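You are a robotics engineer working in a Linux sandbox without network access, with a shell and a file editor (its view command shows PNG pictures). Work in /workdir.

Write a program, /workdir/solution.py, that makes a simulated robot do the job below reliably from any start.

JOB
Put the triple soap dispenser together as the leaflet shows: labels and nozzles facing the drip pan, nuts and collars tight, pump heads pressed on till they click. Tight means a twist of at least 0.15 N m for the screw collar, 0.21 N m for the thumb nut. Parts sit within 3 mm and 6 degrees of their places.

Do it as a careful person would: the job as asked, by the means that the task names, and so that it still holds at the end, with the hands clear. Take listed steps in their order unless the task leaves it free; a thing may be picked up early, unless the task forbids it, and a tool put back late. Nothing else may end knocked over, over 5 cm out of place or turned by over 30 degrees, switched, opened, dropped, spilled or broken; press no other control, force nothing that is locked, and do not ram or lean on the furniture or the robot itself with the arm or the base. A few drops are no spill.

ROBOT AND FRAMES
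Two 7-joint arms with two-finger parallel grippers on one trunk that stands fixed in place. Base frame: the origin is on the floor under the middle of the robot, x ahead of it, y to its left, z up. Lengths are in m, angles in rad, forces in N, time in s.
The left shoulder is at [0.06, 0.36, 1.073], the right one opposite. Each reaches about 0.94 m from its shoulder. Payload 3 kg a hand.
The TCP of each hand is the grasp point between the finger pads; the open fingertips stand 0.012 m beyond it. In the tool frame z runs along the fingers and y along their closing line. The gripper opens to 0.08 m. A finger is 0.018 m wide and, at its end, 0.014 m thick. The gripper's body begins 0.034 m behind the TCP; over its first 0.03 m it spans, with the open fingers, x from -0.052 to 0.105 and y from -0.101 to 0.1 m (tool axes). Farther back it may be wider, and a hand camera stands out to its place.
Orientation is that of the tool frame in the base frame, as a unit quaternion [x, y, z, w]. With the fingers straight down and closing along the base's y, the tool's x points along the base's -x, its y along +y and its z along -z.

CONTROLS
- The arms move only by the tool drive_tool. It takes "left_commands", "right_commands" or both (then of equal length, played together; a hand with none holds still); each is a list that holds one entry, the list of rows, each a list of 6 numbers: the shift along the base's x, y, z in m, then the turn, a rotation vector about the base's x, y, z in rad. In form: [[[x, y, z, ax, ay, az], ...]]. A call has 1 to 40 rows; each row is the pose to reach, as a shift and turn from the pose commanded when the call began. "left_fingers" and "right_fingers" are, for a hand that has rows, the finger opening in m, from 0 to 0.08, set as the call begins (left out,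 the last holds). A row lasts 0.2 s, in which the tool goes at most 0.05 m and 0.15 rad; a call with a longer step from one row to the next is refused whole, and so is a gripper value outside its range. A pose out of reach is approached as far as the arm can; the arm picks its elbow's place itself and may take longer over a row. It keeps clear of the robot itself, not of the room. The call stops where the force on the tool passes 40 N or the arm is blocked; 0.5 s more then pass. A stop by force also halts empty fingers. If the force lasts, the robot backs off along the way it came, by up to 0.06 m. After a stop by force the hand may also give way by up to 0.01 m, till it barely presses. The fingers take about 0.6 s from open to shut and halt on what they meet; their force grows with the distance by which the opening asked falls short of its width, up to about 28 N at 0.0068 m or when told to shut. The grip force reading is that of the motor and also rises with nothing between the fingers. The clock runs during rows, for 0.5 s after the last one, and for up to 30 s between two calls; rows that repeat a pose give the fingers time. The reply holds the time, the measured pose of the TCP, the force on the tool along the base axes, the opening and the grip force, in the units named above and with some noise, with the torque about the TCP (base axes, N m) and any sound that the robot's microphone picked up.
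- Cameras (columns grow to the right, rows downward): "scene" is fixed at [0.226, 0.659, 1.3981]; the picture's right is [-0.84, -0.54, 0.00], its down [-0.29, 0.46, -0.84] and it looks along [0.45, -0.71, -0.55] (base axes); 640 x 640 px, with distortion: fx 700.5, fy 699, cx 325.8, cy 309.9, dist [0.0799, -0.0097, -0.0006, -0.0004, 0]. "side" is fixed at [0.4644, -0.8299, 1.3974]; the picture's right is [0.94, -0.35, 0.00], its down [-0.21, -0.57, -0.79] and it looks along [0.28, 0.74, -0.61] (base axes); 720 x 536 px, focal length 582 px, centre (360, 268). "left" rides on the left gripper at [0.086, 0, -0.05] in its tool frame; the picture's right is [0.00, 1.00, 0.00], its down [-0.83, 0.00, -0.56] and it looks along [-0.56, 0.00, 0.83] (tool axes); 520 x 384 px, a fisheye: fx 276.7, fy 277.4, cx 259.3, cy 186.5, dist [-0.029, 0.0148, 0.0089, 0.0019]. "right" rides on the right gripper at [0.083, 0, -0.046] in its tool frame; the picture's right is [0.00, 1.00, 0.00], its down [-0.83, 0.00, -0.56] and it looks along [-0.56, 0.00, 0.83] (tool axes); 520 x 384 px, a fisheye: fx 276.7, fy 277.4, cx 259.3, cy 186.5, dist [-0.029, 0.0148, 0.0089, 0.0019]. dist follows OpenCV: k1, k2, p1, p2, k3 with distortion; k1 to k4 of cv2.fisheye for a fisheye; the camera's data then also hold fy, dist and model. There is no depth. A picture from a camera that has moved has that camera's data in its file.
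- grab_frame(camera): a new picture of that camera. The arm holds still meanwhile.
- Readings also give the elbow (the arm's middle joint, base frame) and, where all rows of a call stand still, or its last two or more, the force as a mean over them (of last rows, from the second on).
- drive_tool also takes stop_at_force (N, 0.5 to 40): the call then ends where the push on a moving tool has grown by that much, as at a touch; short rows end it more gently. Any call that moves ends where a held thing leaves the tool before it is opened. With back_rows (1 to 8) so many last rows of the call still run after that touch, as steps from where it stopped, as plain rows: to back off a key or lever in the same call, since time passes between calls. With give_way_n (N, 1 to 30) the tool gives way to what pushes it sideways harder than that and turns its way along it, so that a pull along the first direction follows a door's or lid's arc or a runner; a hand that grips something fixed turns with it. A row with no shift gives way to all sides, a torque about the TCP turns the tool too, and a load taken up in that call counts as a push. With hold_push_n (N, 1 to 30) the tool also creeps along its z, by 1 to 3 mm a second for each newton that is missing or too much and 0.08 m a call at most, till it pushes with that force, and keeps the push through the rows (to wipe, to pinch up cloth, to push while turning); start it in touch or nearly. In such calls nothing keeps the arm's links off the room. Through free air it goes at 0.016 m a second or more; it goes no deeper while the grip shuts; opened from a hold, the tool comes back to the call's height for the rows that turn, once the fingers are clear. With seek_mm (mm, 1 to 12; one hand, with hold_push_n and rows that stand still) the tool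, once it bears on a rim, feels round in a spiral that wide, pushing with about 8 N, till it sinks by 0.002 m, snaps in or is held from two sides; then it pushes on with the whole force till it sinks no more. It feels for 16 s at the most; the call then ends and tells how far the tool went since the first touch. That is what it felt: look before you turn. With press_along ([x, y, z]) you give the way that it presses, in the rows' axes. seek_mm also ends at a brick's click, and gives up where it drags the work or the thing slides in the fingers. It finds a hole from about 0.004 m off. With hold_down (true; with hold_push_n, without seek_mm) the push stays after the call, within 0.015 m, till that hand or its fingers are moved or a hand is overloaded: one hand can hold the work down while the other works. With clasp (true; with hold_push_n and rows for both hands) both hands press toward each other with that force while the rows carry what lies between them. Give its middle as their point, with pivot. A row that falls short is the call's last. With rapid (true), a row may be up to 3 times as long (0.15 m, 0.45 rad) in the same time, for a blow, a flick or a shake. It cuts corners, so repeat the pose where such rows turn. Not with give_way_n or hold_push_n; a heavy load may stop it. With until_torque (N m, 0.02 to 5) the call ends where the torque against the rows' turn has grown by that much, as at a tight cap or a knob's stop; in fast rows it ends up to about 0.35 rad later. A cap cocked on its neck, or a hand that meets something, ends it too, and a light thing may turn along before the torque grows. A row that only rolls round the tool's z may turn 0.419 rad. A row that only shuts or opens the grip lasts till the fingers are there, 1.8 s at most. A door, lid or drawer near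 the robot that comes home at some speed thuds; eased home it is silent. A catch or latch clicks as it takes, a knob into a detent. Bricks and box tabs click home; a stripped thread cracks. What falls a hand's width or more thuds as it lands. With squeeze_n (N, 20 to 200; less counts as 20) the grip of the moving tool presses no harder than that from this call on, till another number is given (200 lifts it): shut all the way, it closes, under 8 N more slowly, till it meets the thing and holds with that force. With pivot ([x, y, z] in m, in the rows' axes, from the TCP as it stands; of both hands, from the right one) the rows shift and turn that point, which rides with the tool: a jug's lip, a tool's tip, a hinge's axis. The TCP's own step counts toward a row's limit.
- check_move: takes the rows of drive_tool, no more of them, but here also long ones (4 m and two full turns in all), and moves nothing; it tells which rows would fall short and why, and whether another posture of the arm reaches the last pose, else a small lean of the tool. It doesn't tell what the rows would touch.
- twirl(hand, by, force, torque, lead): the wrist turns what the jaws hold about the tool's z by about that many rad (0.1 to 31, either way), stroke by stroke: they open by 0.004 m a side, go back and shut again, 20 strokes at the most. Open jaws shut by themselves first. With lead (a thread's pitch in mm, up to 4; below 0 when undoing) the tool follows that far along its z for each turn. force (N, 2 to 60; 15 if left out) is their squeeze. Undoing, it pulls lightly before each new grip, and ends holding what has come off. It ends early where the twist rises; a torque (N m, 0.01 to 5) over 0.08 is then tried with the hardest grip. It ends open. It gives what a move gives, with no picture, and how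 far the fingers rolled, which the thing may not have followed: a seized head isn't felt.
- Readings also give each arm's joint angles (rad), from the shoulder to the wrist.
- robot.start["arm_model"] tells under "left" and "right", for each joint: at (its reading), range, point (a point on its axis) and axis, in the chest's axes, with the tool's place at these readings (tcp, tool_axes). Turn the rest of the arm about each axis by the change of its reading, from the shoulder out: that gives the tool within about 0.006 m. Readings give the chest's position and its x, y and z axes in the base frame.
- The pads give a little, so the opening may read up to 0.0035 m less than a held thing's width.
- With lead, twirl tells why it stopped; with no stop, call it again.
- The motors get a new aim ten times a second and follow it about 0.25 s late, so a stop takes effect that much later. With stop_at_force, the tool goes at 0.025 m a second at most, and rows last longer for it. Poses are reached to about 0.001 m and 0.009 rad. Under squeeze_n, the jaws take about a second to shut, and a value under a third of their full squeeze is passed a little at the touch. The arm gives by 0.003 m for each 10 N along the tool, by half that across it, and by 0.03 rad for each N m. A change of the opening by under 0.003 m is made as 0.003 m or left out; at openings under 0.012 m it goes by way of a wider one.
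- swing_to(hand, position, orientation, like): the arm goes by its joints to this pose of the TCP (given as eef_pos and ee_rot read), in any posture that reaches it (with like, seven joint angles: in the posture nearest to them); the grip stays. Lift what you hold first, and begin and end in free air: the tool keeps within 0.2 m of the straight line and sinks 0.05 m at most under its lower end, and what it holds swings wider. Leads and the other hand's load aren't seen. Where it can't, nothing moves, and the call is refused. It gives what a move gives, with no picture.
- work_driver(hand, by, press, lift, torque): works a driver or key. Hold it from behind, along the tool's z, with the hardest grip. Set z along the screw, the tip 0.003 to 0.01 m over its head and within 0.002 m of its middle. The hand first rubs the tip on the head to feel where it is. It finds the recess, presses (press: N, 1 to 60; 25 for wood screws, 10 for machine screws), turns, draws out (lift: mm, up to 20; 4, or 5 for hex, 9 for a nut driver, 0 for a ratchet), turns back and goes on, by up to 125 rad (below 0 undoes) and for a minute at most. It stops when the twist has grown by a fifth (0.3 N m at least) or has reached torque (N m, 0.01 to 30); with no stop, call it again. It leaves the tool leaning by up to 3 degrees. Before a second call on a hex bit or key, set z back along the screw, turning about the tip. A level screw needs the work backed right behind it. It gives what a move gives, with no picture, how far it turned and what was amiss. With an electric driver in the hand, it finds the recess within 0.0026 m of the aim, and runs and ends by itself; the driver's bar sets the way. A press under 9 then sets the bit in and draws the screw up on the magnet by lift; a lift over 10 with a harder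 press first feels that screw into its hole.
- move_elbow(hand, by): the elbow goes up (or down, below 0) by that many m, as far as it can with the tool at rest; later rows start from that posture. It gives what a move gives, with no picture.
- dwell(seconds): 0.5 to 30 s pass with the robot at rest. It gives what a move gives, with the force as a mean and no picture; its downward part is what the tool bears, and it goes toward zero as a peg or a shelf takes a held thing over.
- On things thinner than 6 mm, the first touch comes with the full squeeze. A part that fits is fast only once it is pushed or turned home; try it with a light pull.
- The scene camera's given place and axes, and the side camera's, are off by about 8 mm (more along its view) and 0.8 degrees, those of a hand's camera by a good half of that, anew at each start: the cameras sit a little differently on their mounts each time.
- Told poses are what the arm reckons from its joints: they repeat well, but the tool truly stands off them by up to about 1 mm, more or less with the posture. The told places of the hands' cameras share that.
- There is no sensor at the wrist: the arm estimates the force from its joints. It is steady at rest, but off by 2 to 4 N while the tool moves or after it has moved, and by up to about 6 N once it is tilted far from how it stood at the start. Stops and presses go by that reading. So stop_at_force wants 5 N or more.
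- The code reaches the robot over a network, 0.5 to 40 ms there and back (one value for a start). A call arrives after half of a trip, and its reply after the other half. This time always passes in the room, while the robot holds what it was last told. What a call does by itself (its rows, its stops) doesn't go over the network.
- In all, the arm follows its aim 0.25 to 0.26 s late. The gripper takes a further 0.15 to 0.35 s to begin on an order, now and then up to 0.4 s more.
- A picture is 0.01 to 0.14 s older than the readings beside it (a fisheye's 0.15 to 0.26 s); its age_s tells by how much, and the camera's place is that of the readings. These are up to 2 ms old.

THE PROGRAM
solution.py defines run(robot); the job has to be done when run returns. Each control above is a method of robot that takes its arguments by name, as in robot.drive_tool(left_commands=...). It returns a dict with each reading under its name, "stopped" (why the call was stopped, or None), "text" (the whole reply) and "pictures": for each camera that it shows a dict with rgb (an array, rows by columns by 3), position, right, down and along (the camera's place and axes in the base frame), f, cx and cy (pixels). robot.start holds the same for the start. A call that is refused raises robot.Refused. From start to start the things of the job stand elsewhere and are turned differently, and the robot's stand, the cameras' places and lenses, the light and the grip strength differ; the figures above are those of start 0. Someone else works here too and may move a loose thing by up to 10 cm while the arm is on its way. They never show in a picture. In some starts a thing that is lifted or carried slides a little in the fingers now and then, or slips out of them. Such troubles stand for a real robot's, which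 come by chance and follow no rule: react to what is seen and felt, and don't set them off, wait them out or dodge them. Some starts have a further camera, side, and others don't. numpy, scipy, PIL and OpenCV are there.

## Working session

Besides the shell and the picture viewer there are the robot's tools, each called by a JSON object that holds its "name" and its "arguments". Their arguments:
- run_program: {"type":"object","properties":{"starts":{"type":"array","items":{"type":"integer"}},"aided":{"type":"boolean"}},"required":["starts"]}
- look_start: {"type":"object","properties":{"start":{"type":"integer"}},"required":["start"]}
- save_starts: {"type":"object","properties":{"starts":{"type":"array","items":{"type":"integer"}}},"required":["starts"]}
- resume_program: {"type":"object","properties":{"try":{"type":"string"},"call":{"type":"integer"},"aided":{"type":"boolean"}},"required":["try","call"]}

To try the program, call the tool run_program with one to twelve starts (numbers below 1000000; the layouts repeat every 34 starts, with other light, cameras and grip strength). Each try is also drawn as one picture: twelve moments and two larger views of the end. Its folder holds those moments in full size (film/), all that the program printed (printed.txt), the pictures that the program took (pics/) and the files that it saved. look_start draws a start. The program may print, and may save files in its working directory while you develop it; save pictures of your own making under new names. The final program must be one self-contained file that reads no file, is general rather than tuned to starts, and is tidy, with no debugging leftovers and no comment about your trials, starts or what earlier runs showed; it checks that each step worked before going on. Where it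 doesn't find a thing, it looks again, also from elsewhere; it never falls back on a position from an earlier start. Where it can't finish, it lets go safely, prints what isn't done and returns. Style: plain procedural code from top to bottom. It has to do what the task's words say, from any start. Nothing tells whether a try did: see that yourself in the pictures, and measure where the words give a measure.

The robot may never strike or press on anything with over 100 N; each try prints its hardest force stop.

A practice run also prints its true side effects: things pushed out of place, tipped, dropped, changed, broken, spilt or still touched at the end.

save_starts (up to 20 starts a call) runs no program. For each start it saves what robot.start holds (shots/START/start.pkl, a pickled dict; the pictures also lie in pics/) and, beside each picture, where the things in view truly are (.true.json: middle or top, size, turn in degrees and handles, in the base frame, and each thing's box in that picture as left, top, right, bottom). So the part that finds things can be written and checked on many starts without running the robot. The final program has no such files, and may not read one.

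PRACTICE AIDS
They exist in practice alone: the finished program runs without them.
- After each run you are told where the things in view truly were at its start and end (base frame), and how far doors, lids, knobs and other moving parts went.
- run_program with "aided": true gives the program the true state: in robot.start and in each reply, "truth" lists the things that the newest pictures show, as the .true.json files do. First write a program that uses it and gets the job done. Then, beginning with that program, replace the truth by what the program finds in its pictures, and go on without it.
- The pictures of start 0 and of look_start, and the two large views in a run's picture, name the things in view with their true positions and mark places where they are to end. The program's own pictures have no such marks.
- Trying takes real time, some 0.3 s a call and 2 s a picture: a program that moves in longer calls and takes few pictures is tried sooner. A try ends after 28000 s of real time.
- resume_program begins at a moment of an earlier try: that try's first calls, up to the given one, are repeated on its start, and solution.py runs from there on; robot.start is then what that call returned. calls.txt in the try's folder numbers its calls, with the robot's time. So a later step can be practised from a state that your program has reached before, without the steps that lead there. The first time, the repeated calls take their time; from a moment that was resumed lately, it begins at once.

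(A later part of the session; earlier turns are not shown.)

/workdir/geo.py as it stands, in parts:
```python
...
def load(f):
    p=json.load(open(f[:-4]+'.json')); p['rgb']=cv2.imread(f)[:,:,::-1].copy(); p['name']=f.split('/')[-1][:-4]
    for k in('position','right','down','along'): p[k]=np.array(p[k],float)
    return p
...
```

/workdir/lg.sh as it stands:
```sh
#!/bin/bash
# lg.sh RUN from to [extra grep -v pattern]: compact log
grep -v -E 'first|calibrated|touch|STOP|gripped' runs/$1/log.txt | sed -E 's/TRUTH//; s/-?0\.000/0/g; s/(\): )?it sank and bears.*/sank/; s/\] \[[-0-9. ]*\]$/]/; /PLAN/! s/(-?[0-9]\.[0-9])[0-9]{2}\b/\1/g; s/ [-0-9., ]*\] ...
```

{"name": "run_program", "arguments": {"starts": [0,1,2,3,4,5,6,9], "aided": true}}

```text
start 0: the program ran to its end; ended at 1555 s after 686 calls; force stops 0; side effects: none; picture: runs/022_start0/film.png
truly, at the start (base frame, m): shampoo flask middle [0.854, 0.127, 0.807], turned -107.0 degrees; dip tube pump middle [0.654, -0.323, 0.818], turned -90.0 degrees; conditioner flask middle [0.68, 0.339, 0.764], turned -4.0 degrees; dip tube pump middle [0.72, -0.323, 0.818], turned -90.0 degrees; body wash flask middle [0.719, 0.107, 0.807], turned -154.0 degrees; dip tube pump middle [0.786, -0.323, 0.818], turned -90.0 degrees; lock bar middle [0.848, -0.1, 0.764], turned -90.0 degrees; drip pan middle [0.605, 0.0, 0.758], turned -90.0 degrees; drip grate middle [0.605, -0.214, 0.773], turned -90.0 degrees; screw collar middle [0.636, 0.201, 0.757], turned -60.0 degrees; pump head middle [0.631, -0.442, 0.759], turned -103.0 degrees; screw collar middle [0.739, 0.268, 0.757], turned 119.0 degrees; pump head middle [0.727, -0.401, 0.759], turned -177.0 degrees; screw collar middle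 [0.804, 0.227, 0.757], turned -163.0 degrees; pump head middle [0.81, -0.39, 0.759], turned -90.0 degrees; thumb nut middle [0.669, -0.38, 0.757], turned 27.0 degrees
truly, at the end (base frame, m): shampoo flask middle [0.764, -0.029, 0.819], turned -90.0 degrees; dip tube pump middle [0.764, -0.03, 0.842], turned -154.0 degrees; conditioner flask middle [0.765, -0.099, 0.819], turned -90.0 degrees; dip tube pump middle [0.765, -0.099, 0.842], turned -167.0 degrees; body wash flask middle [0.764, -0.17, 0.819], turned -90.0 degrees; dip tube pump middle [0.764, -0.171, 0.842], turned -171.0 degrees; lock bar middle [0.764, -0.099, 0.856], turned 90.0 degrees; drip pan middle [0.702, -0.1, 0.77], turned -89.0 degrees; drip grate middle [0.701, -0.099, 0.779], turned 90.0 degrees; screw collar middle [0.764, -0.17, 0.873], turned 62.0 degrees; pump head middle [0.744, -0.03, 0.905], turned -91.0 degrees; screw collar middle [0.764, -0.029, 0.874], turned -133.0 degrees; pump head middle [0.745, -0.099, 0.905], turned -92.0 degrees; screw collar middle [0.765, -0.099, 0.873], turned -109.0 degrees; pump head middle [0.744, -0.171, 0.905], turned -91.0 degrees; thumb nut middle [0.764, 0.03, 0.868], turned -76.0 degrees
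172 t301 MISHAP the grate is not where it was
seated 17 calls 686 real 2468

start 1: the program ran to its end; ended at 1456 s after 648 calls; force stops 0; side effects: none; picture: runs/022_start1/film.png
truly, at the start (base frame, m): shampoo flask middle [0.834, 0.21, 0.807], turned -37.0 degrees; dip tube pump middle [0.654, -0.223, 0.818], turned -90.0 degrees; conditioner flask middle [0.635, 0.225, 0.807], turned -96.0 degrees; dip tube pump middle [0.72, -0.223, 0.818], turned -90.0 degrees; body wash flask middle [0.719, 0.2, 0.807], turned 150.0 degrees; dip tube pump middle [0.786, -0.223, 0.818], turned -90.0 degrees; lock bar middle [0.848, 0.0, 0.764], turned -90.0 degrees; drip pan middle [0.605, 0.1, 0.758], turned -90.0 degrees; drip grate middle [0.605, -0.114, 0.773], turned -90.0 degrees; screw collar middle [0.677, 0.342, 0.757], turned -131.0 degrees; pump head middle [0.63, -0.29, 0.759], turned -90.0 degrees; screw collar middle [0.761, 0.294, 0.757], turned -27.0 degrees; pump head middle [0.72, -0.29, 0.759], turned -90.0 degrees; screw collar middle [0.824, 0.336, 0.757], turned -29.0 degrees; pump head middle [0.822, -0.289, 0.759], turned -15.0 degrees; thumb nut middle [0.689, -0.336, 0.757], turned 31.0 degrees
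truly, at the end (base frame, m): shampoo flask middle [0.765, 0.07, 0.819], turned -90.0 degrees; dip tube pump middle [0.764, 0.07, 0.842], turned 169.0 degrees; conditioner flask middle [0.765, -0.001, 0.819], turned -90.0 degrees; dip tube pump middle [0.765, 0.0, 0.842], turned -123.0 degrees; body wash flask middle [0.764, -0.071, 0.819], turned -90.0 degrees; dip tube pump middle [0.765, -0.071, 0.842], turned 17.0 degrees; lock bar middle [0.764, -0.001, 0.856], turned -90.0 degrees; drip pan middle [0.704, 0.0, 0.77], turned -90.0 degrees; drip grate middle [0.705, 0.001, 0.779], turned -90.0 degrees; screw collar middle [0.765, 0.07, 0.873], turned 78.0 degrees; pump head middle [0.745, -0.071, 0.905], turned -91.0 degrees; screw collar middle [0.765, -0.001, 0.873], turned -82.0 degrees; pump head middle [0.745, 0.0, 0.905], turned -90.0 degrees; screw collar middle [0.764, -0.071, 0.873], turned -80.0 degrees; pump head middle [0.744, 0.07, 0.905], turned -90.0 degrees; thumb nut middle [0.764, -0.13, 0.868], turned 57.0 degrees
108 t188 MISHAP the grate is not where it was
402 t922 MISHAP the collar is not where it was
seated 17 calls 648 real 2358

start 2: the program ran to its end; ended at 1174 s after 525 calls; force stops 0; side effects: none; picture: runs/022_start2/film.png
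truly, at the start (base frame, m): shampoo flask middle [0.839, 0.448, 0.764], turned -93.0 degrees; dip tube pump middle [0.654, -0.223, 0.818], turned -90.0 degrees; conditioner flask middle [0.773, 0.442, 0.764], turned -23.0 degrees; dip tube pump middle [0.72, -0.223, 0.818], turned -90.0 degrees; body wash flask middle [0.85, 0.218, 0.807], turned 0.0 degrees; dip tube pump middle [0.786, -0.223, 0.818], turned -90.0 degrees; lock bar middle [0.848, 0.0, 0.764], turned -90.0 degrees; drip pan middle [0.58, 0.121, 0.758], turned -90.0 degrees; drip grate middle [0.605, -0.114, 0.773], turned -90.0 degrees; screw collar middle [0.651, 0.25, 0.757], turned 28.0 degrees; pump head middle [0.621, -0.273, 0.759], turned -89.0 degrees; screw collar middle [0.761, 0.299, 0.757], turned -37.0 degrees; pump head middle [0.697, -0.292, 0.759], turned 176.0 degrees; screw collar middle [0.82, 0.315, 0.757], turned -90.0 degrees; pump head middle [0.81, -0.29, 0.759], turned -90.0 degrees; thumb nut middle [0.638, -0.343, 0.757], turned 170.0 degrees
truly, at the end (base frame, m): shampoo flask middle [0.775, 0.089, 0.819], turned -91.0 degrees; dip tube pump middle [0.654, -0.223, 0.818], turned -90.0 degrees; conditioner flask middle [0.773, 0.02, 0.819], turned -91.0 degrees; dip tube pump middle [0.72, -0.223, 0.818], turned -90.0 degrees; body wash flask middle [0.772, -0.05, 0.819], turned -91.0 degrees; dip tube pump middle [0.786, -0.223, 0.818], turned -90.0 degrees; lock bar middle [0.774, 0.019, 0.856], turned -91.0 degrees; drip pan middle [0.71, 0.019, 0.77], turned -91.0 degrees; drip grate middle [0.708, 0.018, 0.779], turned -91.0 degrees; screw collar middle [0.651, 0.25, 0.757], turned 28.0 degrees; pump head middle [0.621, -0.273, 0.759], turned -89.0 degrees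; screw collar middle [0.761, 0.299, 0.757], turned -37.0 degrees; pump head middle [0.697, -0.292, 0.759], turned 176.0 degrees; screw collar middle [0.82, 0.315, 0.757], turned -90.0 degrees; pump head middle [0.81, -0.29, 0.759], turned -90.0 degrees; thumb nut middle [0.776, 0.149, 0.868], turned 138.0 degrees
486 t1109 MISHAP the arm fell short
489 t1114 MISHAP the nut slipped out of the fingers
522 t1153 MISHAP there is no way to move the nut
522 t1153 MISHAP there is no way to move the nut
522 t1153 MISHAP there is no way to move the nut
522 t1153 MISHAP there is no way to move the nut
522 t1153 MISHAP there is no way to move the nut
522 t1153 MISHAP there is no way to move the nut
522 t1153 MISHAP there is no way to move the nut
522 t1153 MISHAP there is no way to move the nut
522 t1153 MISHAP there is no way to move the nut
Not done: there is no way to move the nut
seated 8 calls 525 real 1763

start 3: the program ran to its end; ended at 611 s after 373 calls; force stops 0; side effects: none; picture: runs/022_start3/film.png
truly, at the start (base frame, m): shampoo flask middle [0.733, -0.002, 0.807], turned -39.0 degrees; dip tube pump middle [0.654, -0.423, 0.818], turned -90.0 degrees; conditioner flask middle [0.856, 0.021, 0.807], turned -35.0 degrees; dip tube pump middle [0.72, -0.423, 0.818], turned -90.0 degrees; body wash flask middle [0.696, 0.251, 0.764], turned 157.0 degrees; dip tube pump middle [0.786, -0.423, 0.818], turned -90.0 degrees; lock bar middle [0.848, -0.2, 0.764], turned -90.0 degrees; drip pan middle [0.605, -0.1, 0.758], turned -90.0 degrees; drip grate middle [0.605, -0.314, 0.773], turned -90.0 degrees; screw collar middle [0.648, 0.121, 0.757], turned -57.0 degrees; pump head middle [0.63, -0.49, 0.759], turned -90.0 degrees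; screw collar middle [0.736, 0.088, 0.757], turned -36.0 degrees; pump head middle [0.72, -0.49, 0.759], turned -90.0 degrees; screw collar middle [0.815, 0.124, 0.757], turned -162.0 degrees; pump head middle [0.639, -0.548, 0.759], turned -40.0 degrees; thumb nut middle [0.72, -0.55, 0.757], turned -90.0 degrees
truly, at the end (base frame, m): shampoo flask middle [0.733, -0.002, 0.807], turned -39.0 degrees; dip tube pump middle [0.654, -0.423, 0.818], turned -90.0 degrees; conditioner flask middle [0.856, 0.021, 0.807], turned -35.0 degrees; dip tube pump middle [0.72, -0.423, 0.818], turned -90.0 degrees; body wash flask middle [0.696, 0.251, 0.764], turned 157.0 degrees; dip tube pump middle [0.786, -0.423, 0.818], turned -90.0 degrees; lock bar middle [0.848, -0.2, 0.764], turned -90.0 degrees; drip pan middle [0.605, -0.1, 0.758], turned -90.0 degrees; drip grate middle [0.605, -0.314, 0.773], turned -90.0 degrees; screw collar middle [0.648, 0.121, 0.757], turned -57.0 degrees; pump head middle [0.63, -0.49, 0.759], turned -90.0 degrees; screw collar middle [0.736, 0.088, 0.757], turned -36.0 degrees; pump head middle [0.72, -0.49, 0.759], turned -90.0 degrees; screw collar middle [0.815, 0.124, 0.757], turned -162.0 degrees; pump head middle [0.639, -0.548, 0.759], turned -41.0 degrees; thumb nut middle [0.72, -0.55, 0.757], turned -90.0 degrees
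120 t227 MISHAP stopped in row 3 (left hand): the force on the tool changed by as much as was asked; the comma
156 t284 MISHAP stopped in row 3 (left hand): the force on the tool changed by as much as was asked; the comma
192 t339 MISHAP stopped in row 3 (left hand): the force on the tool changed by as much as was asked; the comma
228 t393 MISHAP stopped in row 3 (left hand): the force on the tool changed by as much as was asked; the comma
264 t448 MISHAP stopped in row 3 (left hand): the force on the tool changed by as much as was asked; the comma
300 t501 MISHAP stopped in row 3 (left hand): the force on the tool changed by as much as was asked; the comma
336 t556 MISHAP stopped in row 3 (left hand): the force on the tool changed by as much as was asked; the comma
372 t610 MISHAP stopped in row 3 (left hand): the force on the tool changed by as much as was asked; the comma
raceback (most recent call last):
  File "solution.py", line 1662, in run
    else: _run(_Spy(robot))
          ~~~~^^^^^^^^^^^^^
  File "solution.py", line 1614, in run
    get_bearings()
    ~~~~~~~~~~~~^^
  File "solution.py", line 1248, in get_bearings
    persist(touch_plate, hand)
    ~~~~~~~^^^^^^^^^^^^^^^^^^^
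  File "solution.py", line 1467, in persist
    raise trouble or Mishap('it took too many tries')
  File "solution.py", line 1461, in persist
    result = step(*arguments)
  File "solution.py", line 1199, in touch_plate
    travel(hand, shifted(tool, 0.05 * UP), fingers=0)
    ~~~~~~^^^^^^^^^^^^^^^^^^^^^^^^^^^^^^^^^^^^^^^^^^^
  File "solution.py", line 1073, in travel
    raise bump(hand, stopped)
<run_path>.Mishap: stopped in row 3 (left hand): the force on the tool changed by as much as was asked; the commanded pose now lies on the row's line, as far along as the tool got

seated 0 calls 373 real 693

start 4: the program ran to its end; ended at 1531 s after 672 calls; force stops 0; side effects: none; picture: runs/022_start4/film.png
truly, at the start (base frame, m): shampoo flask middle [0.62, 0.509, 0.764], turned -171.0 degrees; dip tube pump middle [0.654, -0.173, 0.818], turned -90.0 degrees; conditioner flask middle [0.849, 0.276, 0.807], turned 60.0 degrees; dip tube pump middle [0.72, -0.173, 0.818], turned -90.0 degrees; body wash flask middle [0.814, 0.467, 0.801], turned 25.0 degrees; dip tube pump middle [0.786, -0.173, 0.818], turned -90.0 degrees; lock bar middle [0.848, 0.05, 0.764], turned -90.0 degrees; drip pan middle [0.554, 0.175, 0.757], turned -96.0 degrees; drip grate middle [0.605, -0.064, 0.773], turned -90.0 degrees; screw collar middle [0.7, 0.315, 0.757], turned 58.0 degrees; pump head middle [0.629, -0.301, 0.759], turned -134.0 degrees; screw collar middle [0.733, 0.404, 0.757], turned -64.0 degrees; pump head middle [0.71, -0.228, 0.759], turned 83.0 degrees; screw collar middle [0.82, 0.365, 0.757], turned -90.0 degrees; pump head middle [0.81, -0.24, 0.759], turned -90.0 degrees; thumb nut middle [0.689, -0.303, 0.757], turned 3.0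 degrees
truly, at the end (base frame, m): shampoo flask middle [0.765, 0.12, 0.819], turned -89.0 degrees; dip tube pump middle [0.765, 0.119, 0.842], turned 15.0 degrees; conditioner flask middle [0.765, 0.05, 0.819], turned -90.0 degrees; dip tube pump middle [0.765, 0.05, 0.842], turned -178.0 degrees; body wash flask middle [0.764, -0.02, 0.819], turned -89.0 degrees; dip tube pump middle [0.765, -0.02, 0.842], turned -163.0 degrees; lock bar middle [0.765, 0.049, 0.856], turned -90.0 degrees; drip pan middle [0.702, 0.049, 0.77], turned -90.0 degrees; drip grate middle [0.702, 0.049, 0.779], turned -90.0 degrees; screw collar middle [0.764, -0.02, 0.873], turned 160.0 degrees; pump head middle [0.745, 0.119, 0.905], turned -89.0 degrees; screw collar middle [0.765, 0.12, 0.873], turned 51.0 degrees; pump head middle [0.71, -0.228, 0.759], turned 83.0 degrees; screw collar middle [0.765, 0.05, 0.873], turned -113.0 degrees; pump head middle [0.745, 0.051, 0.905], turned -92.0 degrees; thumb nut middle [0.764, -0.08, 0.868], turned 71.0 degrees
555 t1343 MISHAP the head is not where it was
669 t1512 MISHAP there is no way to move the head
669 t1512 MISHAP there is no way to move the head
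669 t1512 MISHAP there is no way to move the head
669 t1512 MISHAP there is no way to move the head
669 t1512 MISHAP there is no way to move the head
669 t1512 MISHAP there is no way to move the head
669 t1512 MISHAP there is no way to move the head
669 t1512 MISHAP there is no way to move the head
669 t1512 MISHAP there is no way to move the head
669 t1512 MISHAP there is no way to move the head
669 t1512 MISHAP there is no way to move the head
669 t1512 MISHAP there is no way to move the head
Not done: there is no way to move the head
seated 16 calls 672 real 2416

start 5: the program ran to its end; ended at 223 s after 130 calls; force stops 0; side effects: none; picture: runs/022_start5/film.png
truly, at the start (base frame, m): shampoo flask middle [0.826, 0.198, 0.807], turned -112.0 degrees; dip tube pump middle [0.654, -0.223, 0.818], turned -90.0 degrees; conditioner flask middle [0.635, 0.225, 0.807], turned -96.0 degrees; dip tube pump middle [0.72, -0.223, 0.818], turned -90.0 degrees; body wash flask middle [0.728, 0.225, 0.807], turned -87.0 degrees; dip tube pump middle [0.786, -0.223, 0.818], turned -90.0 degrees; lock bar middle [0.848, 0.0, 0.764], turned -90.0 degrees; drip pan middle [0.605, 0.1, 0.758], turned -90.0 degrees; drip grate middle [0.605, -0.114, 0.773], turned -90.0 degrees; screw collar middle [0.692, 0.347, 0.757], turned 172.0 degrees; pump head middle [0.63, -0.29, 0.759], turned -90.0 degrees; screw collar middle [0.75, 0.293, 0.757], turned -157.0 degrees; pump head middle [0.72, -0.29, 0.759], turned -90.0 degrees; screw collar middle [0.817, 0.366, 0.757], turned -100.0 degrees; pump head middle [0.66, -0.353, 0.759], turned 169.0 degrees; thumb nut middle [0.81, -0.289, 0.757], turned -141.0 degrees
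truly, at the end (base frame, m): shampoo flask middle [0.826, 0.198, 0.807], turned -112.0 degrees; dip tube pump middle [0.654, -0.223, 0.818], turned -90.0 degrees; conditioner flask middle [0.635, 0.225, 0.807], turned -96.0 degrees; dip tube pump middle [0.72, -0.223, 0.818], turned -90.0 degrees; body wash flask middle [0.728, 0.225, 0.807], turned -87.0 degrees; dip tube pump middle [0.786, -0.223, 0.818], turned -90.0 degrees; lock bar middle [0.848, 0.0, 0.764], turned -90.0 degrees; drip pan middle [0.703, -0.001, 0.77], turned -90.0 degrees; drip grate middle [0.703, -0.002, 0.779], turned -90.0 degrees; screw collar middle [0.692, 0.347, 0.757], turned 172.0 degrees; pump head middle [0.63, -0.29, 0.759], turned -90.0 degrees; screw collar middle [0.75, 0.293, 0.757], turned -157.0 degrees; pump head middle [0.72, -0.29, 0.759], turned -90.0 degrees; screw collar middle [0.817, 0.366, 0.757], turned -100.0 degrees; pump head middle [0.66, -0.353, 0.759], turned 169.0 degrees; thumb nut middle [0.81, -0.289, 0.757], turned -141.0 degrees
123 t214 MISHAP there is no way to move the bar
124 t215 MISHAP there is no way to move the bar
125 t216 MISHAP there is no way to move the bar
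126 t217 MISHAP there is no way to move the bar
127 t218 MISHAP there is no way to move the bar
127 t218 MISHAP there is no way to move the bar
127 t218 MISHAP there is no way to move the bar
127 t218 MISHAP there is no way to move the bar
Not done: there is no way to move the bar
seated 2 calls 130 real 313

start 6: the program ran to its end; ended at 230 s after 131 calls; force stops 0; side effects: none; picture: runs/022_start6/film.png
truly, at the start (base frame, m): shampoo flask middle [0.709, 0.44, 0.764], turned -128.0 degrees; dip tube pump middle [0.654, -0.223, 0.818], turned -90.0 degrees; conditioner flask middle [0.635, 0.225, 0.807], turned -96.0 degrees; dip tube pump middle [0.72, -0.223, 0.818], turned -90.0 degrees; body wash flask middle [0.716, 0.203, 0.807], turned 54.0 degrees; dip tube pump middle [0.786, -0.223, 0.818], turned -90.0 degrees; lock bar middle [0.848, 0.0, 0.764], turned -90.0 degrees; drip pan middle [0.605, 0.1, 0.758], turned -90.0 degrees; drip grate middle [0.605, -0.114, 0.773], turned -90.0 degrees; screw collar middle [0.65, 0.305, 0.757], turned -72.0 degrees; pump head middle [0.63, -0.29, 0.759], turned -90.0 degrees; screw collar middle [0.822, 0.245, 0.757], turned 137.0 degrees; pump head middle [0.709, -0.296, 0.759], turned 75.0 degrees; screw collar middle [0.82, 0.315, 0.757], turned -90.0 degrees; pump head middle [0.81, -0.29, 0.759], turned -90.0 degrees; thumb nut middle [0.717, -0.372, 0.757], turned -18.0 degrees
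truly, at the end (base frame, m): shampoo flask middle [0.709, 0.44, 0.764], turned -128.0 degrees; dip tube pump middle [0.654, -0.223, 0.818], turned -90.0 degrees; conditioner flask middle [0.635, 0.225, 0.807], turned -96.0 degrees; dip tube pump middle [0.72, -0.223, 0.818], turned -90.0 degrees; body wash flask middle [0.716, 0.203, 0.807], turned 54.0 degrees; dip tube pump middle [0.786, -0.223, 0.818], turned -90.0 degrees; lock bar middle [0.848, 0.0, 0.764], turned -90.0 degrees; drip pan middle [0.702, 0.001, 0.77], turned -90.0 degrees; drip grate middle [0.703, 0.001, 0.779], turned -90.0 degrees; screw collar middle [0.65, 0.305, 0.757], turned -72.0 degrees; pump head middle [0.63, -0.29, 0.759], turned -90.0 degrees; screw collar middle [0.822, 0.245, 0.757], turned 137.0 degrees; pump head middle [0.709, -0.296, 0.759], turned 75.0 degrees; screw collar middle [0.82, 0.315, 0.757], turned -90.0 degrees; pump head middle [0.81, -0.29, 0.759], turned -90.0 degrees; thumb nut middle [0.717, -0.372, 0.757], turned -18.0 degrees
124 t222 MISHAP there is no way to move the bar
125 t223 MISHAP there is no way to move the bar
126 t224 MISHAP there is no way to move the bar
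127 t225 MISHAP there is no way to move the bar
128 t226 MISHAP there is no way to move the bar
128 t226 MISHAP there is no way to move the bar
128 t226 MISHAP there is no way to move the bar
128 t226 MISHAP there is no way to move the bar
Not done: there is no way to move the bar
seated 2 calls 131 real 334

start 9: the program ran to its end; ended at 1138 s after 576 calls; force stops 0; side effects: none; picture: runs/022_start9/film.png
truly, at the start (base frame, m): shampoo flask middle [0.816, 0.455, 0.798], turned 39.0 degrees; dip tube pump middle [0.654, -0.223, 0.818], turned -90.0 degrees; conditioner flask middle [0.764, 0.21, 0.807], turned -165.0 degrees; dip tube pump middle [0.72, -0.223, 0.818], turned -90.0 degrees; body wash flask middle [0.667, 0.412, 0.798], turned -3.0 degrees; dip tube pump middle [0.786, -0.223, 0.818], turned -90.0 degrees; lock bar middle [0.848, 0.0, 0.764], turned -90.0 degrees; drip pan middle [0.605, 0.1, 0.758], turned -90.0 degrees; drip grate middle [0.605, -0.114, 0.773], turned -90.0 degrees; screw collar middle [0.66, 0.315, 0.757], turned -90.0 degrees; pump head middle [0.63, -0.29, 0.759], turned -90.0 degrees; screw collar middle [0.711, 0.318, 0.757], turned -7.0 degrees; pump head middle [0.72, -0.29, 0.759], turned -90.0 degrees; screw collar middle [0.787, 0.299, 0.757], turned -2.0 degrees; pump head middle [0.81, -0.29, 0.759], turned -90.0 degrees; thumb nut middle [0.67, -0.352, 0.757], turned -9.0 degrees
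truly, at the end (base frame, m): shampoo flask middle [0.761, 0.051, 0.819], turned -94.0 degrees; dip tube pump middle [0.654, -0.223, 0.818], turned -90.0 degrees; conditioner flask middle [0.757, -0.018, 0.819], turned -94.0 degrees; dip tube pump middle [0.72, -0.223, 0.818], turned -90.0 degrees; body wash flask middle [0.752, -0.088, 0.819], turned -94.0 degrees; dip tube pump middle [0.786, -0.223, 0.818], turned -90.0 degrees; lock bar middle [0.758, -0.019, 0.856], turned -94.0 degrees; drip pan middle [0.696, -0.013, 0.77], turned -94.0 degrees; drip grate middle [0.697, -0.011, 0.779], turned -94.0 degrees; screw collar middle [0.66, 0.315, 0.757], turned -90.0 degrees; pump head middle [0.63, -0.29, 0.759], turned -90.0 degrees; screw collar middle [0.711, 0.318, 0.757], turned -7.0 degrees; pump head middle [0.72, -0.29, 0.759], turned -90.0 degrees; screw collar middle [0.787, 0.299, 0.757], turned -2.0 degrees; pump head middle [0.81, -0.29, 0.759], turned -90.0 degrees; thumb nut middle [0.748, -0.148, 0.868], turned -43.0 degrees
120 t205 MISHAP the bar slipped out of the fingers
242 t391 MISHAP the bar slipped out of the fingers
333 t718 MISHAP the nut slipped out of the fingers
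411 t852 MISHAP the nut is not where it was
435 t884 MISHAP the fingers met something on their way to the nut
476 t952 MISHAP the nut is not where it was
527 t1045 MISHAP the nut is not where it was
556 t1086 MISHAP the nut slipped out of the fingers
573 t1107 MISHAP there is no way to move the nut
573 t1107 MISHAP there is no way to move the nut
573 t1107 MISHAP there is no way to move the nut
573 t1107 MISHAP there is no way to move the nut
Not done: there is no way to move the nut
seated 7 calls 576 real 1774
```

```bash
cd /workdir; ./lg.sh 022_start2 0 1000 | cut -c1-150
```

```text
23 t30 found shampoo 0.63 (err [-0.2 0.6 -2.4] tilt 90/90 dyaw 7)
23 t30 found conditioner 0.68 (err [-0.7 -0.8 -2.0] tilt 90/90 dyaw 47)
23 t30 found body wash 0.60 (err [-0.3 -1.0 -2.1] tilt 0/0 dyaw 3)
23 t30 found bar 0.21 (err [-268.6 160.7 -10.9] tilt 11/0 dyaw -2)
23 t30 found pan 0.46 (err [-0.9 -0.9 -0.2] tilt 0/0 dyaw -0)
23 t30 found collar 0.68 (err [-0.6 -0.6 -1.4] tilt 0/0)
23 t30 found collar 0.66 (err [-0.5 -0.7 -1.8] tilt 0/0)
23 t30 found collar 0.60 (err [-0.9 -0.7 -1.0] tilt 0/0)
48 t85 found grate 0.77 (err [-0.3 -0.3 0.1] tilt 0/0 dyaw 0)
48 t85 found head 0.61 (err [-0.6 -0.3 0.5] tilt 0/0 dyaw 0)
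48 t85 found head 0.60 (err [0.1 0.0 0.9] tilt 0/0 dyaw -0)
48 t85 found head 0.57 (err [-0.3 -0.0 0.4] tilt 0/0 dyaw 1)
48 t85 found nut 0.63 (err [-0.2 0.1 0.6] tilt 0/0)
48 t85 found nut 0.62 (err [134.7 10.1 0.8] tilt 0/0)
65 t119 found bar 0.0144 (err [-266.9 163.2 -10.5] tilt 12/0 dyaw -1)
65 t119 found bar 0.20 (err [-360.3 430.4 -19.4] tilt 7/0 dyaw -7)
84 t147 found bar 0.23 (err [-351.2 430.5 -25.5] tilt 8/0 dyaw 1)
84 t147 found bar 0.23 (err [-351.2 430.5 -25.5] tilt 8/0 dyaw 1)
106 t184 found bar 0.26 (err [-350.5 429.4 -26.8] tilt 7/0 dyaw 0)
106 t184 found bar 0.86 (err [-0.7 -1.1 -1.6] tilt 0/0 dyaw 0)
124 t227 PLAN pan left 1.111e-05 seat [0 0 -1.000 0.555 0.120 0.770] [0 0 -1.000 0.679 -0.001 0.780] 0.0023
133 t242 confirm pan 0.49 0.86 [0.0 -0.0 -0.1] (err [-0.8 -1.3 1.4] tilt 0/0 dyaw 0)
140 t249 held pan 0.70 [0.8 -0.8 0.9] [-0.1 -0.0 0.2] (err [-0.5 -1.2 0.6] tilt 0/0 dyaw -0) 0.0022
142 t252 lowered pan 0.21 True [00 00]
146 t257 PLAN grate left 0.37 seat [0 0 -1.000 0.604 -0.115 0.787] [0 0 -1.000 0.702 -0.001 0.793] 0.0052
162 t278 held grate 0.65 [0.0 -0.1 -0.3] [0.0 0.2 -0.2] (err [0.1 -0.2 0.9] tilt 0/0 dyaw 0) 0.0052
164 t282 lowered grate 0.32 True [00 00]
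168 t286 PLAN bar left 2.05 spare [0.391 0 -0.921 0.847 0.034 0.769] [0.388 -0.047 -0.921 0.606 -0.065 0.767] 0.0406
185 t311 held bar 0.57 [0.2 -0.1 0.0] [0.1 0.0 -0.1] (err [-1.8 -0.0 1.3] tilt 0/0 dyaw 0) 0.0405
187 t314 lowered bar 1.01 True [00 00]
191 t318 PLAN body wash left 0.65 seat [0.198 0.063 -0.978 0.850 0.217 0.857] [0.054 -0.201 -0.978 0.765 -0.071 0.870] 0.0255
208 t342 held body wash 0.58 [-0.6 -1.0 -0.6] [0.5 0.1 0.9] (err [-0.6 -1.7 1.2] tilt 0/0 dyaw 1) 0.0253
210 t346 lowered body wash 0.57 True [00 00]
214 t350 PLAN conditioner left 4.36 spare [0 0 -1.000 0.756 0.407 0.772] [0 0 -1.000 0.626 0.172 0.781] 0.048
232 t382 held conditioner 0.85 [-1.2 -0.3 -0.2] [0.0 -1.3 -0.2] (err [-1.4 -2.7 1.7] tilt 89/90 dyaw 66) 0.0
234 t384 lowered conditioner 2.19 True [00 00]
238 t389 PLAN conditioner right 3.87 spare [0 -0.001 -1.000 0.614 0.149 0.781] [-0.001 0 -1.000 0.615 -0.461 0.772] 0.048
258 t428 held conditioner 0.50 [0.3 0.1 -0.5] [0.0 0.1 0.8] (err [0.8 -0.1 1.2] tilt 90/90 dyaw 116) 0.0
260 t431 lowered conditioner 1.29 True [00 00]
264 t436 PLAN conditioner right 2.53 spare [0.738 -0.355 -0.574 0.559 -0.432 0.763] [0.574 0.001 -0.819 0.615 0.080 0.858] 0.
283 t470 held conditioner 0.66 [0.9 0.7 0.1] [-0.1 -0.4 0.1] (err [0.0 0.2 0.1] tilt 1/0 dyaw 0) 0.0242
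285 t473 lowered conditioner 0.25 True [00 00]
289 t477 PLAN conditioner left 0.18 seat [0 0 -1.000 0.615 0.080 0.858] [0 0 -1.000 0.765 0 0.870] 0.0255
309 t504 held conditioner 0.64 [1.4 -0.8 -0.7] [0.5 -0.6 -0.3] (err [-1.2 -0.6 1.1] tilt 1/0 dyaw 0) 0.0253
311 t508 lowered conditioner 1.31 True [00 00]
315 t513 PLAN shampoo left 3.57 spare [0 0 -1.000 0.838 0.436 0.771] [0 0 -1.000 0.614 0.149 0.781] 0.048
324 t531 confirm shampoo 0.36 0.94 [-0.0 -0.1 0.1] (err [-0.4 -0.8 -0.2] tilt 90/90 dyaw 179)
331 t540 held shampoo 0.35 [-0.2 -0.1 0.0] [0.0 -0.6 0.0] (err [-1.6 -1.1 -0.5] tilt 91/90 dyaw -122) 0.0
333 t542 lowered shampoo 0.50 True [00 00]
342 t552 PLAN shampoo left 2.40 seat [-0.615 -0.541 -0.574 0.662 0.191 0.773] [0.001 -0.574 -0.819 0.764 0.069 0.870] 0.0255
360 t583 held shampoo 0.55 [-1.3 -0.5 -0.4] [-0.0 -0.1 -0.2] (err [-1.0 -1.7 1.5] tilt 0/0 dyaw -0) 0.0242
362 t587 lowered shampoo 1.03 True [00 00]
366 t592 PLAN bar right 0.59 seat [0 -0.001 -1.000 0.597 -0.135 0.765] [0 0 -1.000 0.765 -0.036 0.859] 0.0438
385 t621 held bar 0.55 [0.4 0.2 -0.1] [-0.0 0.3 0.2] (err [0.2 0.7 0.2] tilt 0/0 dyaw 0) 0.0433
387 t625 lowered bar 0.59 True [00 00]
391 t630 PLAN nut right 0.13 seat [0 0 -1.000 0.773 -0.333 0.767] [0 0 -1.000 0.765 -0.130 0.884] 0.0273
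407 t653 held nut 0.73 [0.1 0.7 -0.6] [0.1 1.9 -0.0] (err [126.6 212.6 154.7] tilt 2/0) 0.0265
409 t655 lowered nut 7.11 True [00 00]
410 t658 sought nut [-1.1 -0.7 1.3] sank
423 t672 confirm nut 0.44 0.98 [-0.1 0.2 0.0] (err [126.3 213.8 118.1] tilt 0/0)
426 t845 twirl nut  torque asked for 3.65 7.10
429 t847 PLAN nut right 1.35 seat [0.200 0.354 -0.914 0.637 -0.344 0.767] [0.352 0.204 -0.914 0.764 0.130 0.884] 0.0273
445 t872 held nut 0.80 [0.3 1.0 -0.2] [0.0 0.2 -0.2] (err [-0.8 0.1 0.2] tilt 0/0) 0.0
447 t876 lowered nut 6.27 True [00 00]
449 t894 sought nut [-5.6 0.3 0.8] 
468 t1087 twirl nut  torque asked for 3.63 2.90
471 t1090 PLAN nut left 0.02155 seat [-0.002 0.001 -1.000 0.758 0.130 0.878] [0 0 -1.000 0.764 0.129 0.882] 0.0273
486 t1109 MISHAP the arm fell short
489 t1114 MISHAP the nut slipped out of the fingers
506 t1133 station 0.46 [8.2 19.8 -0.0]
522 t1153 found nut 0.02662 (err [-3.2 3.8 60.5] tilt 3/0)
522 t1153 found nut 0.42 (err [-15.0 160.6 -117.0] tilt 9/0)
522 t1153 MISHAP there is no way to move the nut
522 t1153 MISHAP there is no way to move the nut
522 t1153 MISHAP there is no way to move the nut
522 t1153 MISHAP there is no way to move the nut
522 t1153 MISHAP there is no way to move the nut
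522 t1153 MISHAP there is no way to move the nut
522 t1153 MISHAP there is no way to move the nut
522 t1153 MISHAP there is no way to move the nut
522 t1153 MISHAP there is no way to move the nut
```

```bash
cd /workdir && awk '$1>=440 && $1<=506' runs/022_start2/log.txt | cut -c1-260; awk '$1>=445 && $1<=490' runs/022_start2/calls.txt | cut -c1-200 | head -50
```

```text
445 t872 held nut 0.80 [0.369 1.066 -0.208] [0.050 0.210 -0.240] TRUTH(err [-0.873 0.171 0.274] tilt 0/0) 0.026
447 t876 lowered nut 6.27 True [0.0000 0.0000] [-0.4 -1.3 -0.4]
449 t894 sought nut [-5.6 0.3 0.8] 
453 t898 confirm nut 0.67 0.87 [-3.2 1.1 -0.6] TRUTH(err [1.4 1.3 -0.6] tilt 0/0)
461 t910 confirm nut 0.79 0.95 [-0.8 -1.4 0.0] TRUTH(err [0.4 -1.1 -0.2] tilt 0/0)
465 t914 confirm nut 0.55 0.97 [0.179 -0.648 0.357] TRUTH(err [0.6 -1.8 0.1] tilt 0/0)
468 t1044 STOP twirl the twist at the wrist rose to the torque asked for
468 t1087 twirl nut the twist at the wrist rose to the torque asked for 3.63 2.90
471 t1090 confirm nut 0.65 0.92 [-3.0 2.1 -0.7] TRUTH(err [-2.4 0.3 3.5] tilt 0/0)
471 t1090 PLAN nut left 0.02155 seat [-0.002 0.001 -1.000 0.758 0.130 0.878] [0.000 0.000 -1.000 0.764 0.129 0.882] 0.0273
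476 t1096 confirm nut 0.60 0.84 [2.4 0.1 -0.3] TRUTH(err [0.0 0.4 3.2] tilt 0/0)
480 t1100 confirm nut 0.55 0.94 [0.837 0.611 -0.177] TRUTH(err [0.9 1.0 3.0] tilt 0/0)
482 t1103 gripped nut 0.0267 0.0273 39.80 [-1.4 1.3 0.2]
486 t1109 MISHAP the arm fell short
489 t1111 STOP drive_tool stopped in row 10 (left hand): the held thing left the tool; the commanded pose is now the measured one
489 t1114 MISHAP the nut slipped out of the fingers
506 t1133 station 0.46 [8.2 19.8 -0.0]
445 872.5 s grab_frame
446 874.0 s drive_tool
447 875.5 s drive_tool
448 893.0 s drive_tool
449 893.7 s drive_tool
450 895.6 s drive_tool
451 897.2 s drive_tool
452 898.2 s dwell
453 898.2 s grab_frame
454 899.1 s drive_tool
455 902.8 s drive_tool
456 903.5 s drive_tool
457 904.8 s drive_tool
458 907.9 s drive_tool
459 908.6 s drive_tool
460 909.6 s dwell
461 909.6 s grab_frame
462 910.5 s drive_tool
463 913.1 s drive_tool
464 914.1 s dwell
465 914.2 s grab_frame
466 979.9 s twirl
467 1043.9 s twirl
468 1087.2 s twirl
469 1088.6 s drive_tool
470 1089.6 s dwell
471 1089.6 s grab_frame
472 1090.5 s drive_tool
473 1094.2 s drive_tool
474 1094.9 s drive_tool
475 1096.0 s dwell
476 1096.0 s grab_frame
477 1096.8 s drive_tool
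478 1099.5 s drive_tool
479 1100.5 s dwell
480 1100.5 s grab_frame
481 1101.4 s drive_tool
482 1103.3 s drive_tool
483 1104.6 s drive_tool
484 1105.3 s drive_tool
485 1107.9 s drive_tool
486 1108.6 s drive_tool
487 1109.9 s drive_tool
488 1110.7 s drive_tool
489 1113.6 s drive_tool
490 1114.7 s drive_tool
```

```bash
cd /workdir && ./lg.sh 022_start9 100 1000 | cut -c1-130
```

```text
102 t178 held grate 0.68 [0.2 -0.0 -0.5] [0.2 0.0 -0.2] (err [0.4 0.3 0.5] tilt 0/1 dyaw 0) 0.0054
104 t181 lowered grate 0.34 True [00 00]
108 t186 confirm grate 0.48 1.00 [0.4 -0.0 0.0] (err [-0.6 -0.1 0.6] tilt 0/0 dyaw 0)
108 t186 PLAN bar left 2.04 spare [0.391 0 -0.921 0.848 0.035 0.770] [0.388 -0.047 -0.921 0.607 -0.064 0.768] 0.0406
120 t205 MISHAP the bar slipped out of the fingers
137 t229 found bar 0.18 (err [-3.5 0.0 146.7] tilt 2/0 dyaw 0)
137 t229 found bar 0.87 (err [-0.4 0.2 0.5] tilt 0/0 dyaw -0)
137 t229 PLAN bar left 2.06 spare [0.391 -0.001 -0.921 0.849 0.035 0.770] [0.388 -0.047 -0.921 0.607 -0.064 0.768] 0.0406
155 t261 held bar 0.56 [0.3 -0.0 -0.4] [0.0 -0.2 -0.4] (err [-0.0 -0.5 1.7] tilt 0/0 dyaw 0) 0.0407
157 t264 lowered bar 1.08 True [00 00]
161 t268 PLAN body wash left 0.54 seat [0.109 0.177 -0.978 0.667 0.412 0.848] [0.180 -0.104 -0.978 0.765 -0.070 0.870] 0.0255
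178 t294 held body wash 0.52 [0.3 0.1 -0.5] [-0.0 0.5 0.1] (err [0.3 0.0 0.4] tilt 1/0 dyaw -2) 0.0256
180 t299 lowered body wash -0.32 True [00 00]
184 t303 confirm body wash 0.42 0.88 [-0.1 0.0 -0.0] (err [0.3 0.0 0.6] tilt 0/0 dyaw -2)
184 t303 PLAN conditioner left 0.19 seat [0 0 -1.000 0.764 0.210 0.858] [0 0 -1.000 0.765 0 0.870] 0.0255
200 t325 held conditioner 0.67 [0.7 0.0 0.1] [-0.0 -0.0 -0.2] (err [-0.2 -0.2 -0.0] tilt 0/1 dyaw 0) 0.0256
202 t329 lowered conditioner -0.22 True [00 00]
206 t333 PLAN shampoo left 6.557e-05 seat [0 0 -1.000 0.816 0.456 0.849] [0 0 -1.000 0.765 0.070 0.870] 0.0255
222 t357 held shampoo 0.54 [-0.3 -0.2 0.3] [0.1 0.7 0.0] (err [0.8 -2.0 0.1] tilt 1/0 dyaw 1) 0.0256
224 t361 lowered shampoo -0.26 True [00 00]
228 t366 PLAN bar right 0.58 seat [0 0 -1.000 0.599 -0.134 0.766] [0 0 -1.000 0.765 -0.035 0.860] 0.0438
242 t391 MISHAP the bar slipped out of the fingers
259 t411 found bar 0.21 (err [0.1 1.3 24.4] tilt 9/0 dyaw 0)
259 t411 found bar 0.84 (err [0.5 0.7 0.7] tilt 0/0 dyaw -180)
259 t411 PLAN bar right 0.57 seat [0 0 -1.000 0.600 -0.134 0.766] [0 0 -1.000 0.766 -0.034 0.860] 0.0438
275 t434 held bar 0.64 [-0.2 -0.0 0.0] [0.0 0.1 -0.0] (err [-0.1 1.6 0.7] tilt 0/0 dyaw -180) 0.0436
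277 t437 lowered bar 23.74 True [00 00]
278 t440 sought bar [-0.1 0.2 14.9] sank
279 t453 sought bar [-0.7 0.6 0.2] sank
283 t457 PLAN nut right 0.13 seat [0 0 -1.000 0.671 -0.351 0.767] [0 0 -1.000 0.766 -0.129 0.885] 0.0273
299 t481 held nut 0.78 [-0.1 -0.0 -0.2] [0.0 0.7 0] (err [0.8 0.8 0.6] tilt 1/0) 0.0266
301 t484 lowered nut 5.79 True [00 00]
302 t490 sought nut [0.1 0.1 0.7] sank
319 t674 twirl nut  torque asked for 4.33 10.30
322 t676 PLAN nut right 0.12 seat [0 0.001 -1.000 0.759 -0.130 0.878] [0 0 -1.000 0.766 -0.129 0.885] 0.0273
333 t718 MISHAP the nut slipped out of the fingers
350 t741 found nut 0.11 (err [2.4 -0.1 39.3] tilt 3/0)
350 t741 found nut 0.22 (err [-254.9 158.3 -126.0] tilt 11/0)
370 t772 found nut 0.15 (err [-246.2 158.9 -128.9] tilt 11/0)
370 t772 found nut 0.21 (err [-255.4 37.9 -116.4] tilt 0/0)
387 t798 found nut 0.06329 (err [-254.4 39.3 -117.8] tilt 0/0)
387 t798 found nut 0.47 (err [1.6 7.1 -115.9] tilt 11/0)
387 t798 PLAN nut right 0.26 seat [0 0 -1.000 0.796 -0.349 0.767] [0 0 -1.000 0.766 -0.129 0.885] 0.0273
403 t826 held nut 0.70 [-0.6 -0.0 -0.2] [0.1 1.6 -0.0] (err [13.1 13.4 44.5] tilt 2/0) 0.0274
405 t828 lowered nut 10.61 True [00 00]
406 t839 sought nut [2.9 3.1 4.7] sank
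407 t848 sought nut [4.8 11.2 -6.8] sank
411 t852 confirm nut 0.32 0.98 [4.1 5.0 0.7] (err [16.8 17.7 8.3] tilt 0/0)
411 t852 MISHAP the nut is not where it was
428 t872 found nut 0.69 (err [17.5 23.9 0.5] tilt 2/0)
428 t872 PLAN nut right 0.23 seat [-0.031 0.023 -0.999 0.771 -0.118 0.878] [0 0 -1.000 0.766 -0.129 0.885] 0.0273
435 t884 MISHAP the fingers met something on their way to the nut
452 t906 found nut 0.75 (err [17.6 23.9 0.7] tilt 2/0)
452 t906 PLAN nut right 0.25 seat [-0.033 0.016 -0.999 0.771 -0.118 0.875] [0 0 -1.000 0.766 -0.129 0.882] 0.0273
468 t926 held nut 0.60 [-0.0 -0.0 0.1] [-0.0 -0.2 -0.0] (err [13.1 12.9 43.6] tilt 0/0) 0.0274
470 t929 lowered nut 9.44 True [00 00]
471 t939 sought nut [3.1 3.5 6.7] sank
472 t948 sought nut [7.1 10.8 -7.7] sank
476 t952 confirm nut 0.16 0.99 [0.4 -0.1 -0.0] (err [14.1 12.6 7.6] tilt 0/0)
476 t952 MISHAP the nut is not where it was
493 t972 found nut 0.72 (err [20.6 23.2 0.7] tilt 2/0)
493 t972 PLAN nut right 0.22 seat [-0.031 0.009 -0.999 0.773 -0.119 0.875] [0 0 -1.000 0.766 -0.129 0.882] 0.0273
510 t995 held nut 0.77 [-0.3 1.0 0.2] [0.5 1.8 -0.1] (err [14.2 13.5 43.7] tilt 2/0) 0.0274
512 t997 lowered nut 9.93 True [00 00]
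514 t1015 sought nut [-0.0 -2.8 9.6] 
518 t1018 held nut 0.75 [-0.3 -0.1 -0.0] [-0.0 1.4 0.0] (err [13.8 12.3 25.4] tilt 2/0) 0.0274
520 t1020 lowered nut 9.68 True [2.0 0.0]
522 t1033 sought nut [12.5 3.8 7.2] 
523 t1041 sought nut [16.7 4.4 -7.3] sank
524 t1041 HEARD drive_tool heard: thud
527 t1045 confirm nut 0.07143 0.31 [-0.1 -0.2 -0.0] (err [12.5 12.6 7.6] tilt 0/0)
527 t1045 MISHAP the nut is not where it was
545 t1069 found nut 0.67 (err [0.1 0.6 0.4] tilt 1/0)
545 t1069 PLAN nut right 0.14 seat [-0.010 0.019 -1.000 0.753 -0.142 0.878] [0 0 -1.000 0.766 -0.129 0.885] 0.0273
556 t1086 MISHAP the nut slipped out of the fingers
573 t1107 found nut 0.06091 (err [5.5 6.7 37.9] tilt 3/0)
573 t1107 found nut 0.58 (err [58.3 27.5 -119.4] tilt 6/0)
573 t1107 MISHAP there is no way to move the nut
573 t1107 MISHAP there is no way to move the nut
573 t1107 MISHAP there is no way to move the nut
573 t1107 MISHAP there is no way to move the nut
```

```bash
cd /workdir && cat > t18.py <<'E'
import pickle,sys,numpy as np,re
np.set_printoptions(suppress=True,precision=1,linewidth=200)
for run in sys.argv[1:]:
    V=pickle.load(open(f'runs/{run}/views.pkl','rb')); ns=[e['n'] for e in V]
    for l in open(f'runs/{run}/log.txt'):
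        if ' twirl ' in l and 'STOP' not in l:
            n=int(l.split()[0]); i=max(i for i,k in enumerate(ns) if k<n); a,b=V[i],V[i+1]
            def st(e):
                t=[t for t in e['truth'] if t['name']=='lock bar'][0]; return np.r_[1000*np.array(t['centre'][:2]),t['yaw']]
            print(run,n,l.split()[3],a['view']['hand'],'tcp moved',1000*(b['view']['tool']-a['view']['tool'])[:2,3],'bar',st(b)-st(a),l.split()[-2:])
E
python t18.py 022_start0 022_start1 022_start2 022_start4 022_start9 021_start22
```

```text
022_start0 344 nut right tcp moved [-1.3  0.2] bar [0. 0. 0.] ['4.17', '5.10']
022_start0 386 nut left tcp moved [-1.8  0.1] bar [0. 1. 0.] ['3.21', '7.80']
022_start0 496 collar right tcp moved [-1.6  0.7] bar [0. 0. 0.] ['12.83', '3.60']
022_start0 537 collar right tcp moved [-1.2 -1.5] bar [0. 0. 0.] ['13.11', '3.40']
022_start0 579 collar right tcp moved [ 0.2 -2. ] bar [0. 0. 0.] ['13.14', '3.50']
022_start1 276 nut right tcp moved [-1.2 -0.6] bar [0. 0. 0.] ['3.65', '7.00']
022_start1 318 nut left tcp moved [-1.3  2.3] bar [-1.  0.  0.] ['3.33', '8.30']
022_start1 456 collar right tcp moved [-1.1 -1.5] bar [0. 0. 0.] ['12.69', '4.30']
022_start1 496 collar left tcp moved [0.2 0.8] bar [0. 0. 0.] ['12.58', '5.80']
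022_start1 532 collar left tcp moved [-0.2  1.4] bar [0. 0. 0.] ['12.48', '6.00']
022_start2 426 nut right tcp moved [-0.7 -0.9] bar [0. 0. 0.] ['3.65', '7.10']
022_start2 468 nut left tcp moved [-0.2  1. ] bar [0. 0. 0.] ['3.63', '2.90']
022_start4 286 nut right tcp moved [-1.  -0.5] bar [0. 0. 0.] ['4.08', '7.40']
022_start4 350 nut left tcp moved [-1.1  0.4] bar [0. 0. 0.] ['3.65', '7.00']
022_start4 466 collar right tcp moved [-1.9 -2.1] bar [0. 0. 0.] ['12.57', '4.80']
022_start4 505 collar left tcp moved [-0.7  0.5] bar [0. 0. 0.] ['13.04', '5.50']
022_start4 540 collar left tcp moved [-2.   0.6] bar [0. 0. 0.] ['12.85', '5.70']
022_start9 319 nut right tcp moved [-2.7 -3.4] bar [-3. -1. -1.] ['4.33', '10.30']
021_start22 365 nut right tcp moved [-1.4  1.4] bar [-1.  0.  0.] ['strokes:', '7']
021_start22 378 nut right tcp moved [-1.   0.4] bar [ 0. -1. -1.] ['strokes:', '7']
021_start22 391 nut right tcp moved [-0.4  0.9] bar [0. 0. 0.] ['asked', 'for']
021_start22 431 nut left tcp moved [-1.4  0.1] bar [0. 0. 1.] ['strokes:', '7']
021_start22 445 nut left tcp moved [-2.1 -0.5] bar [0. 0. 0.] ['strokes:', '7']
021_start22 459 nut left tcp moved [-1.  -0.4] bar [0. 0. 0.] ['asked', 'for']
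021_start22 711 collar right tcp moved [-1.6  0.8] bar [-1.  0.  0.] ['asked', 'for']
021_start22 751 collar left tcp moved [-0.9 -0.5] bar [0. 0. 0.] ['asked', 'for']
021_start22 788 collar left tcp moved [-0.8  0.3] bar [0. 0. 0.] ['asked', 'for']
```

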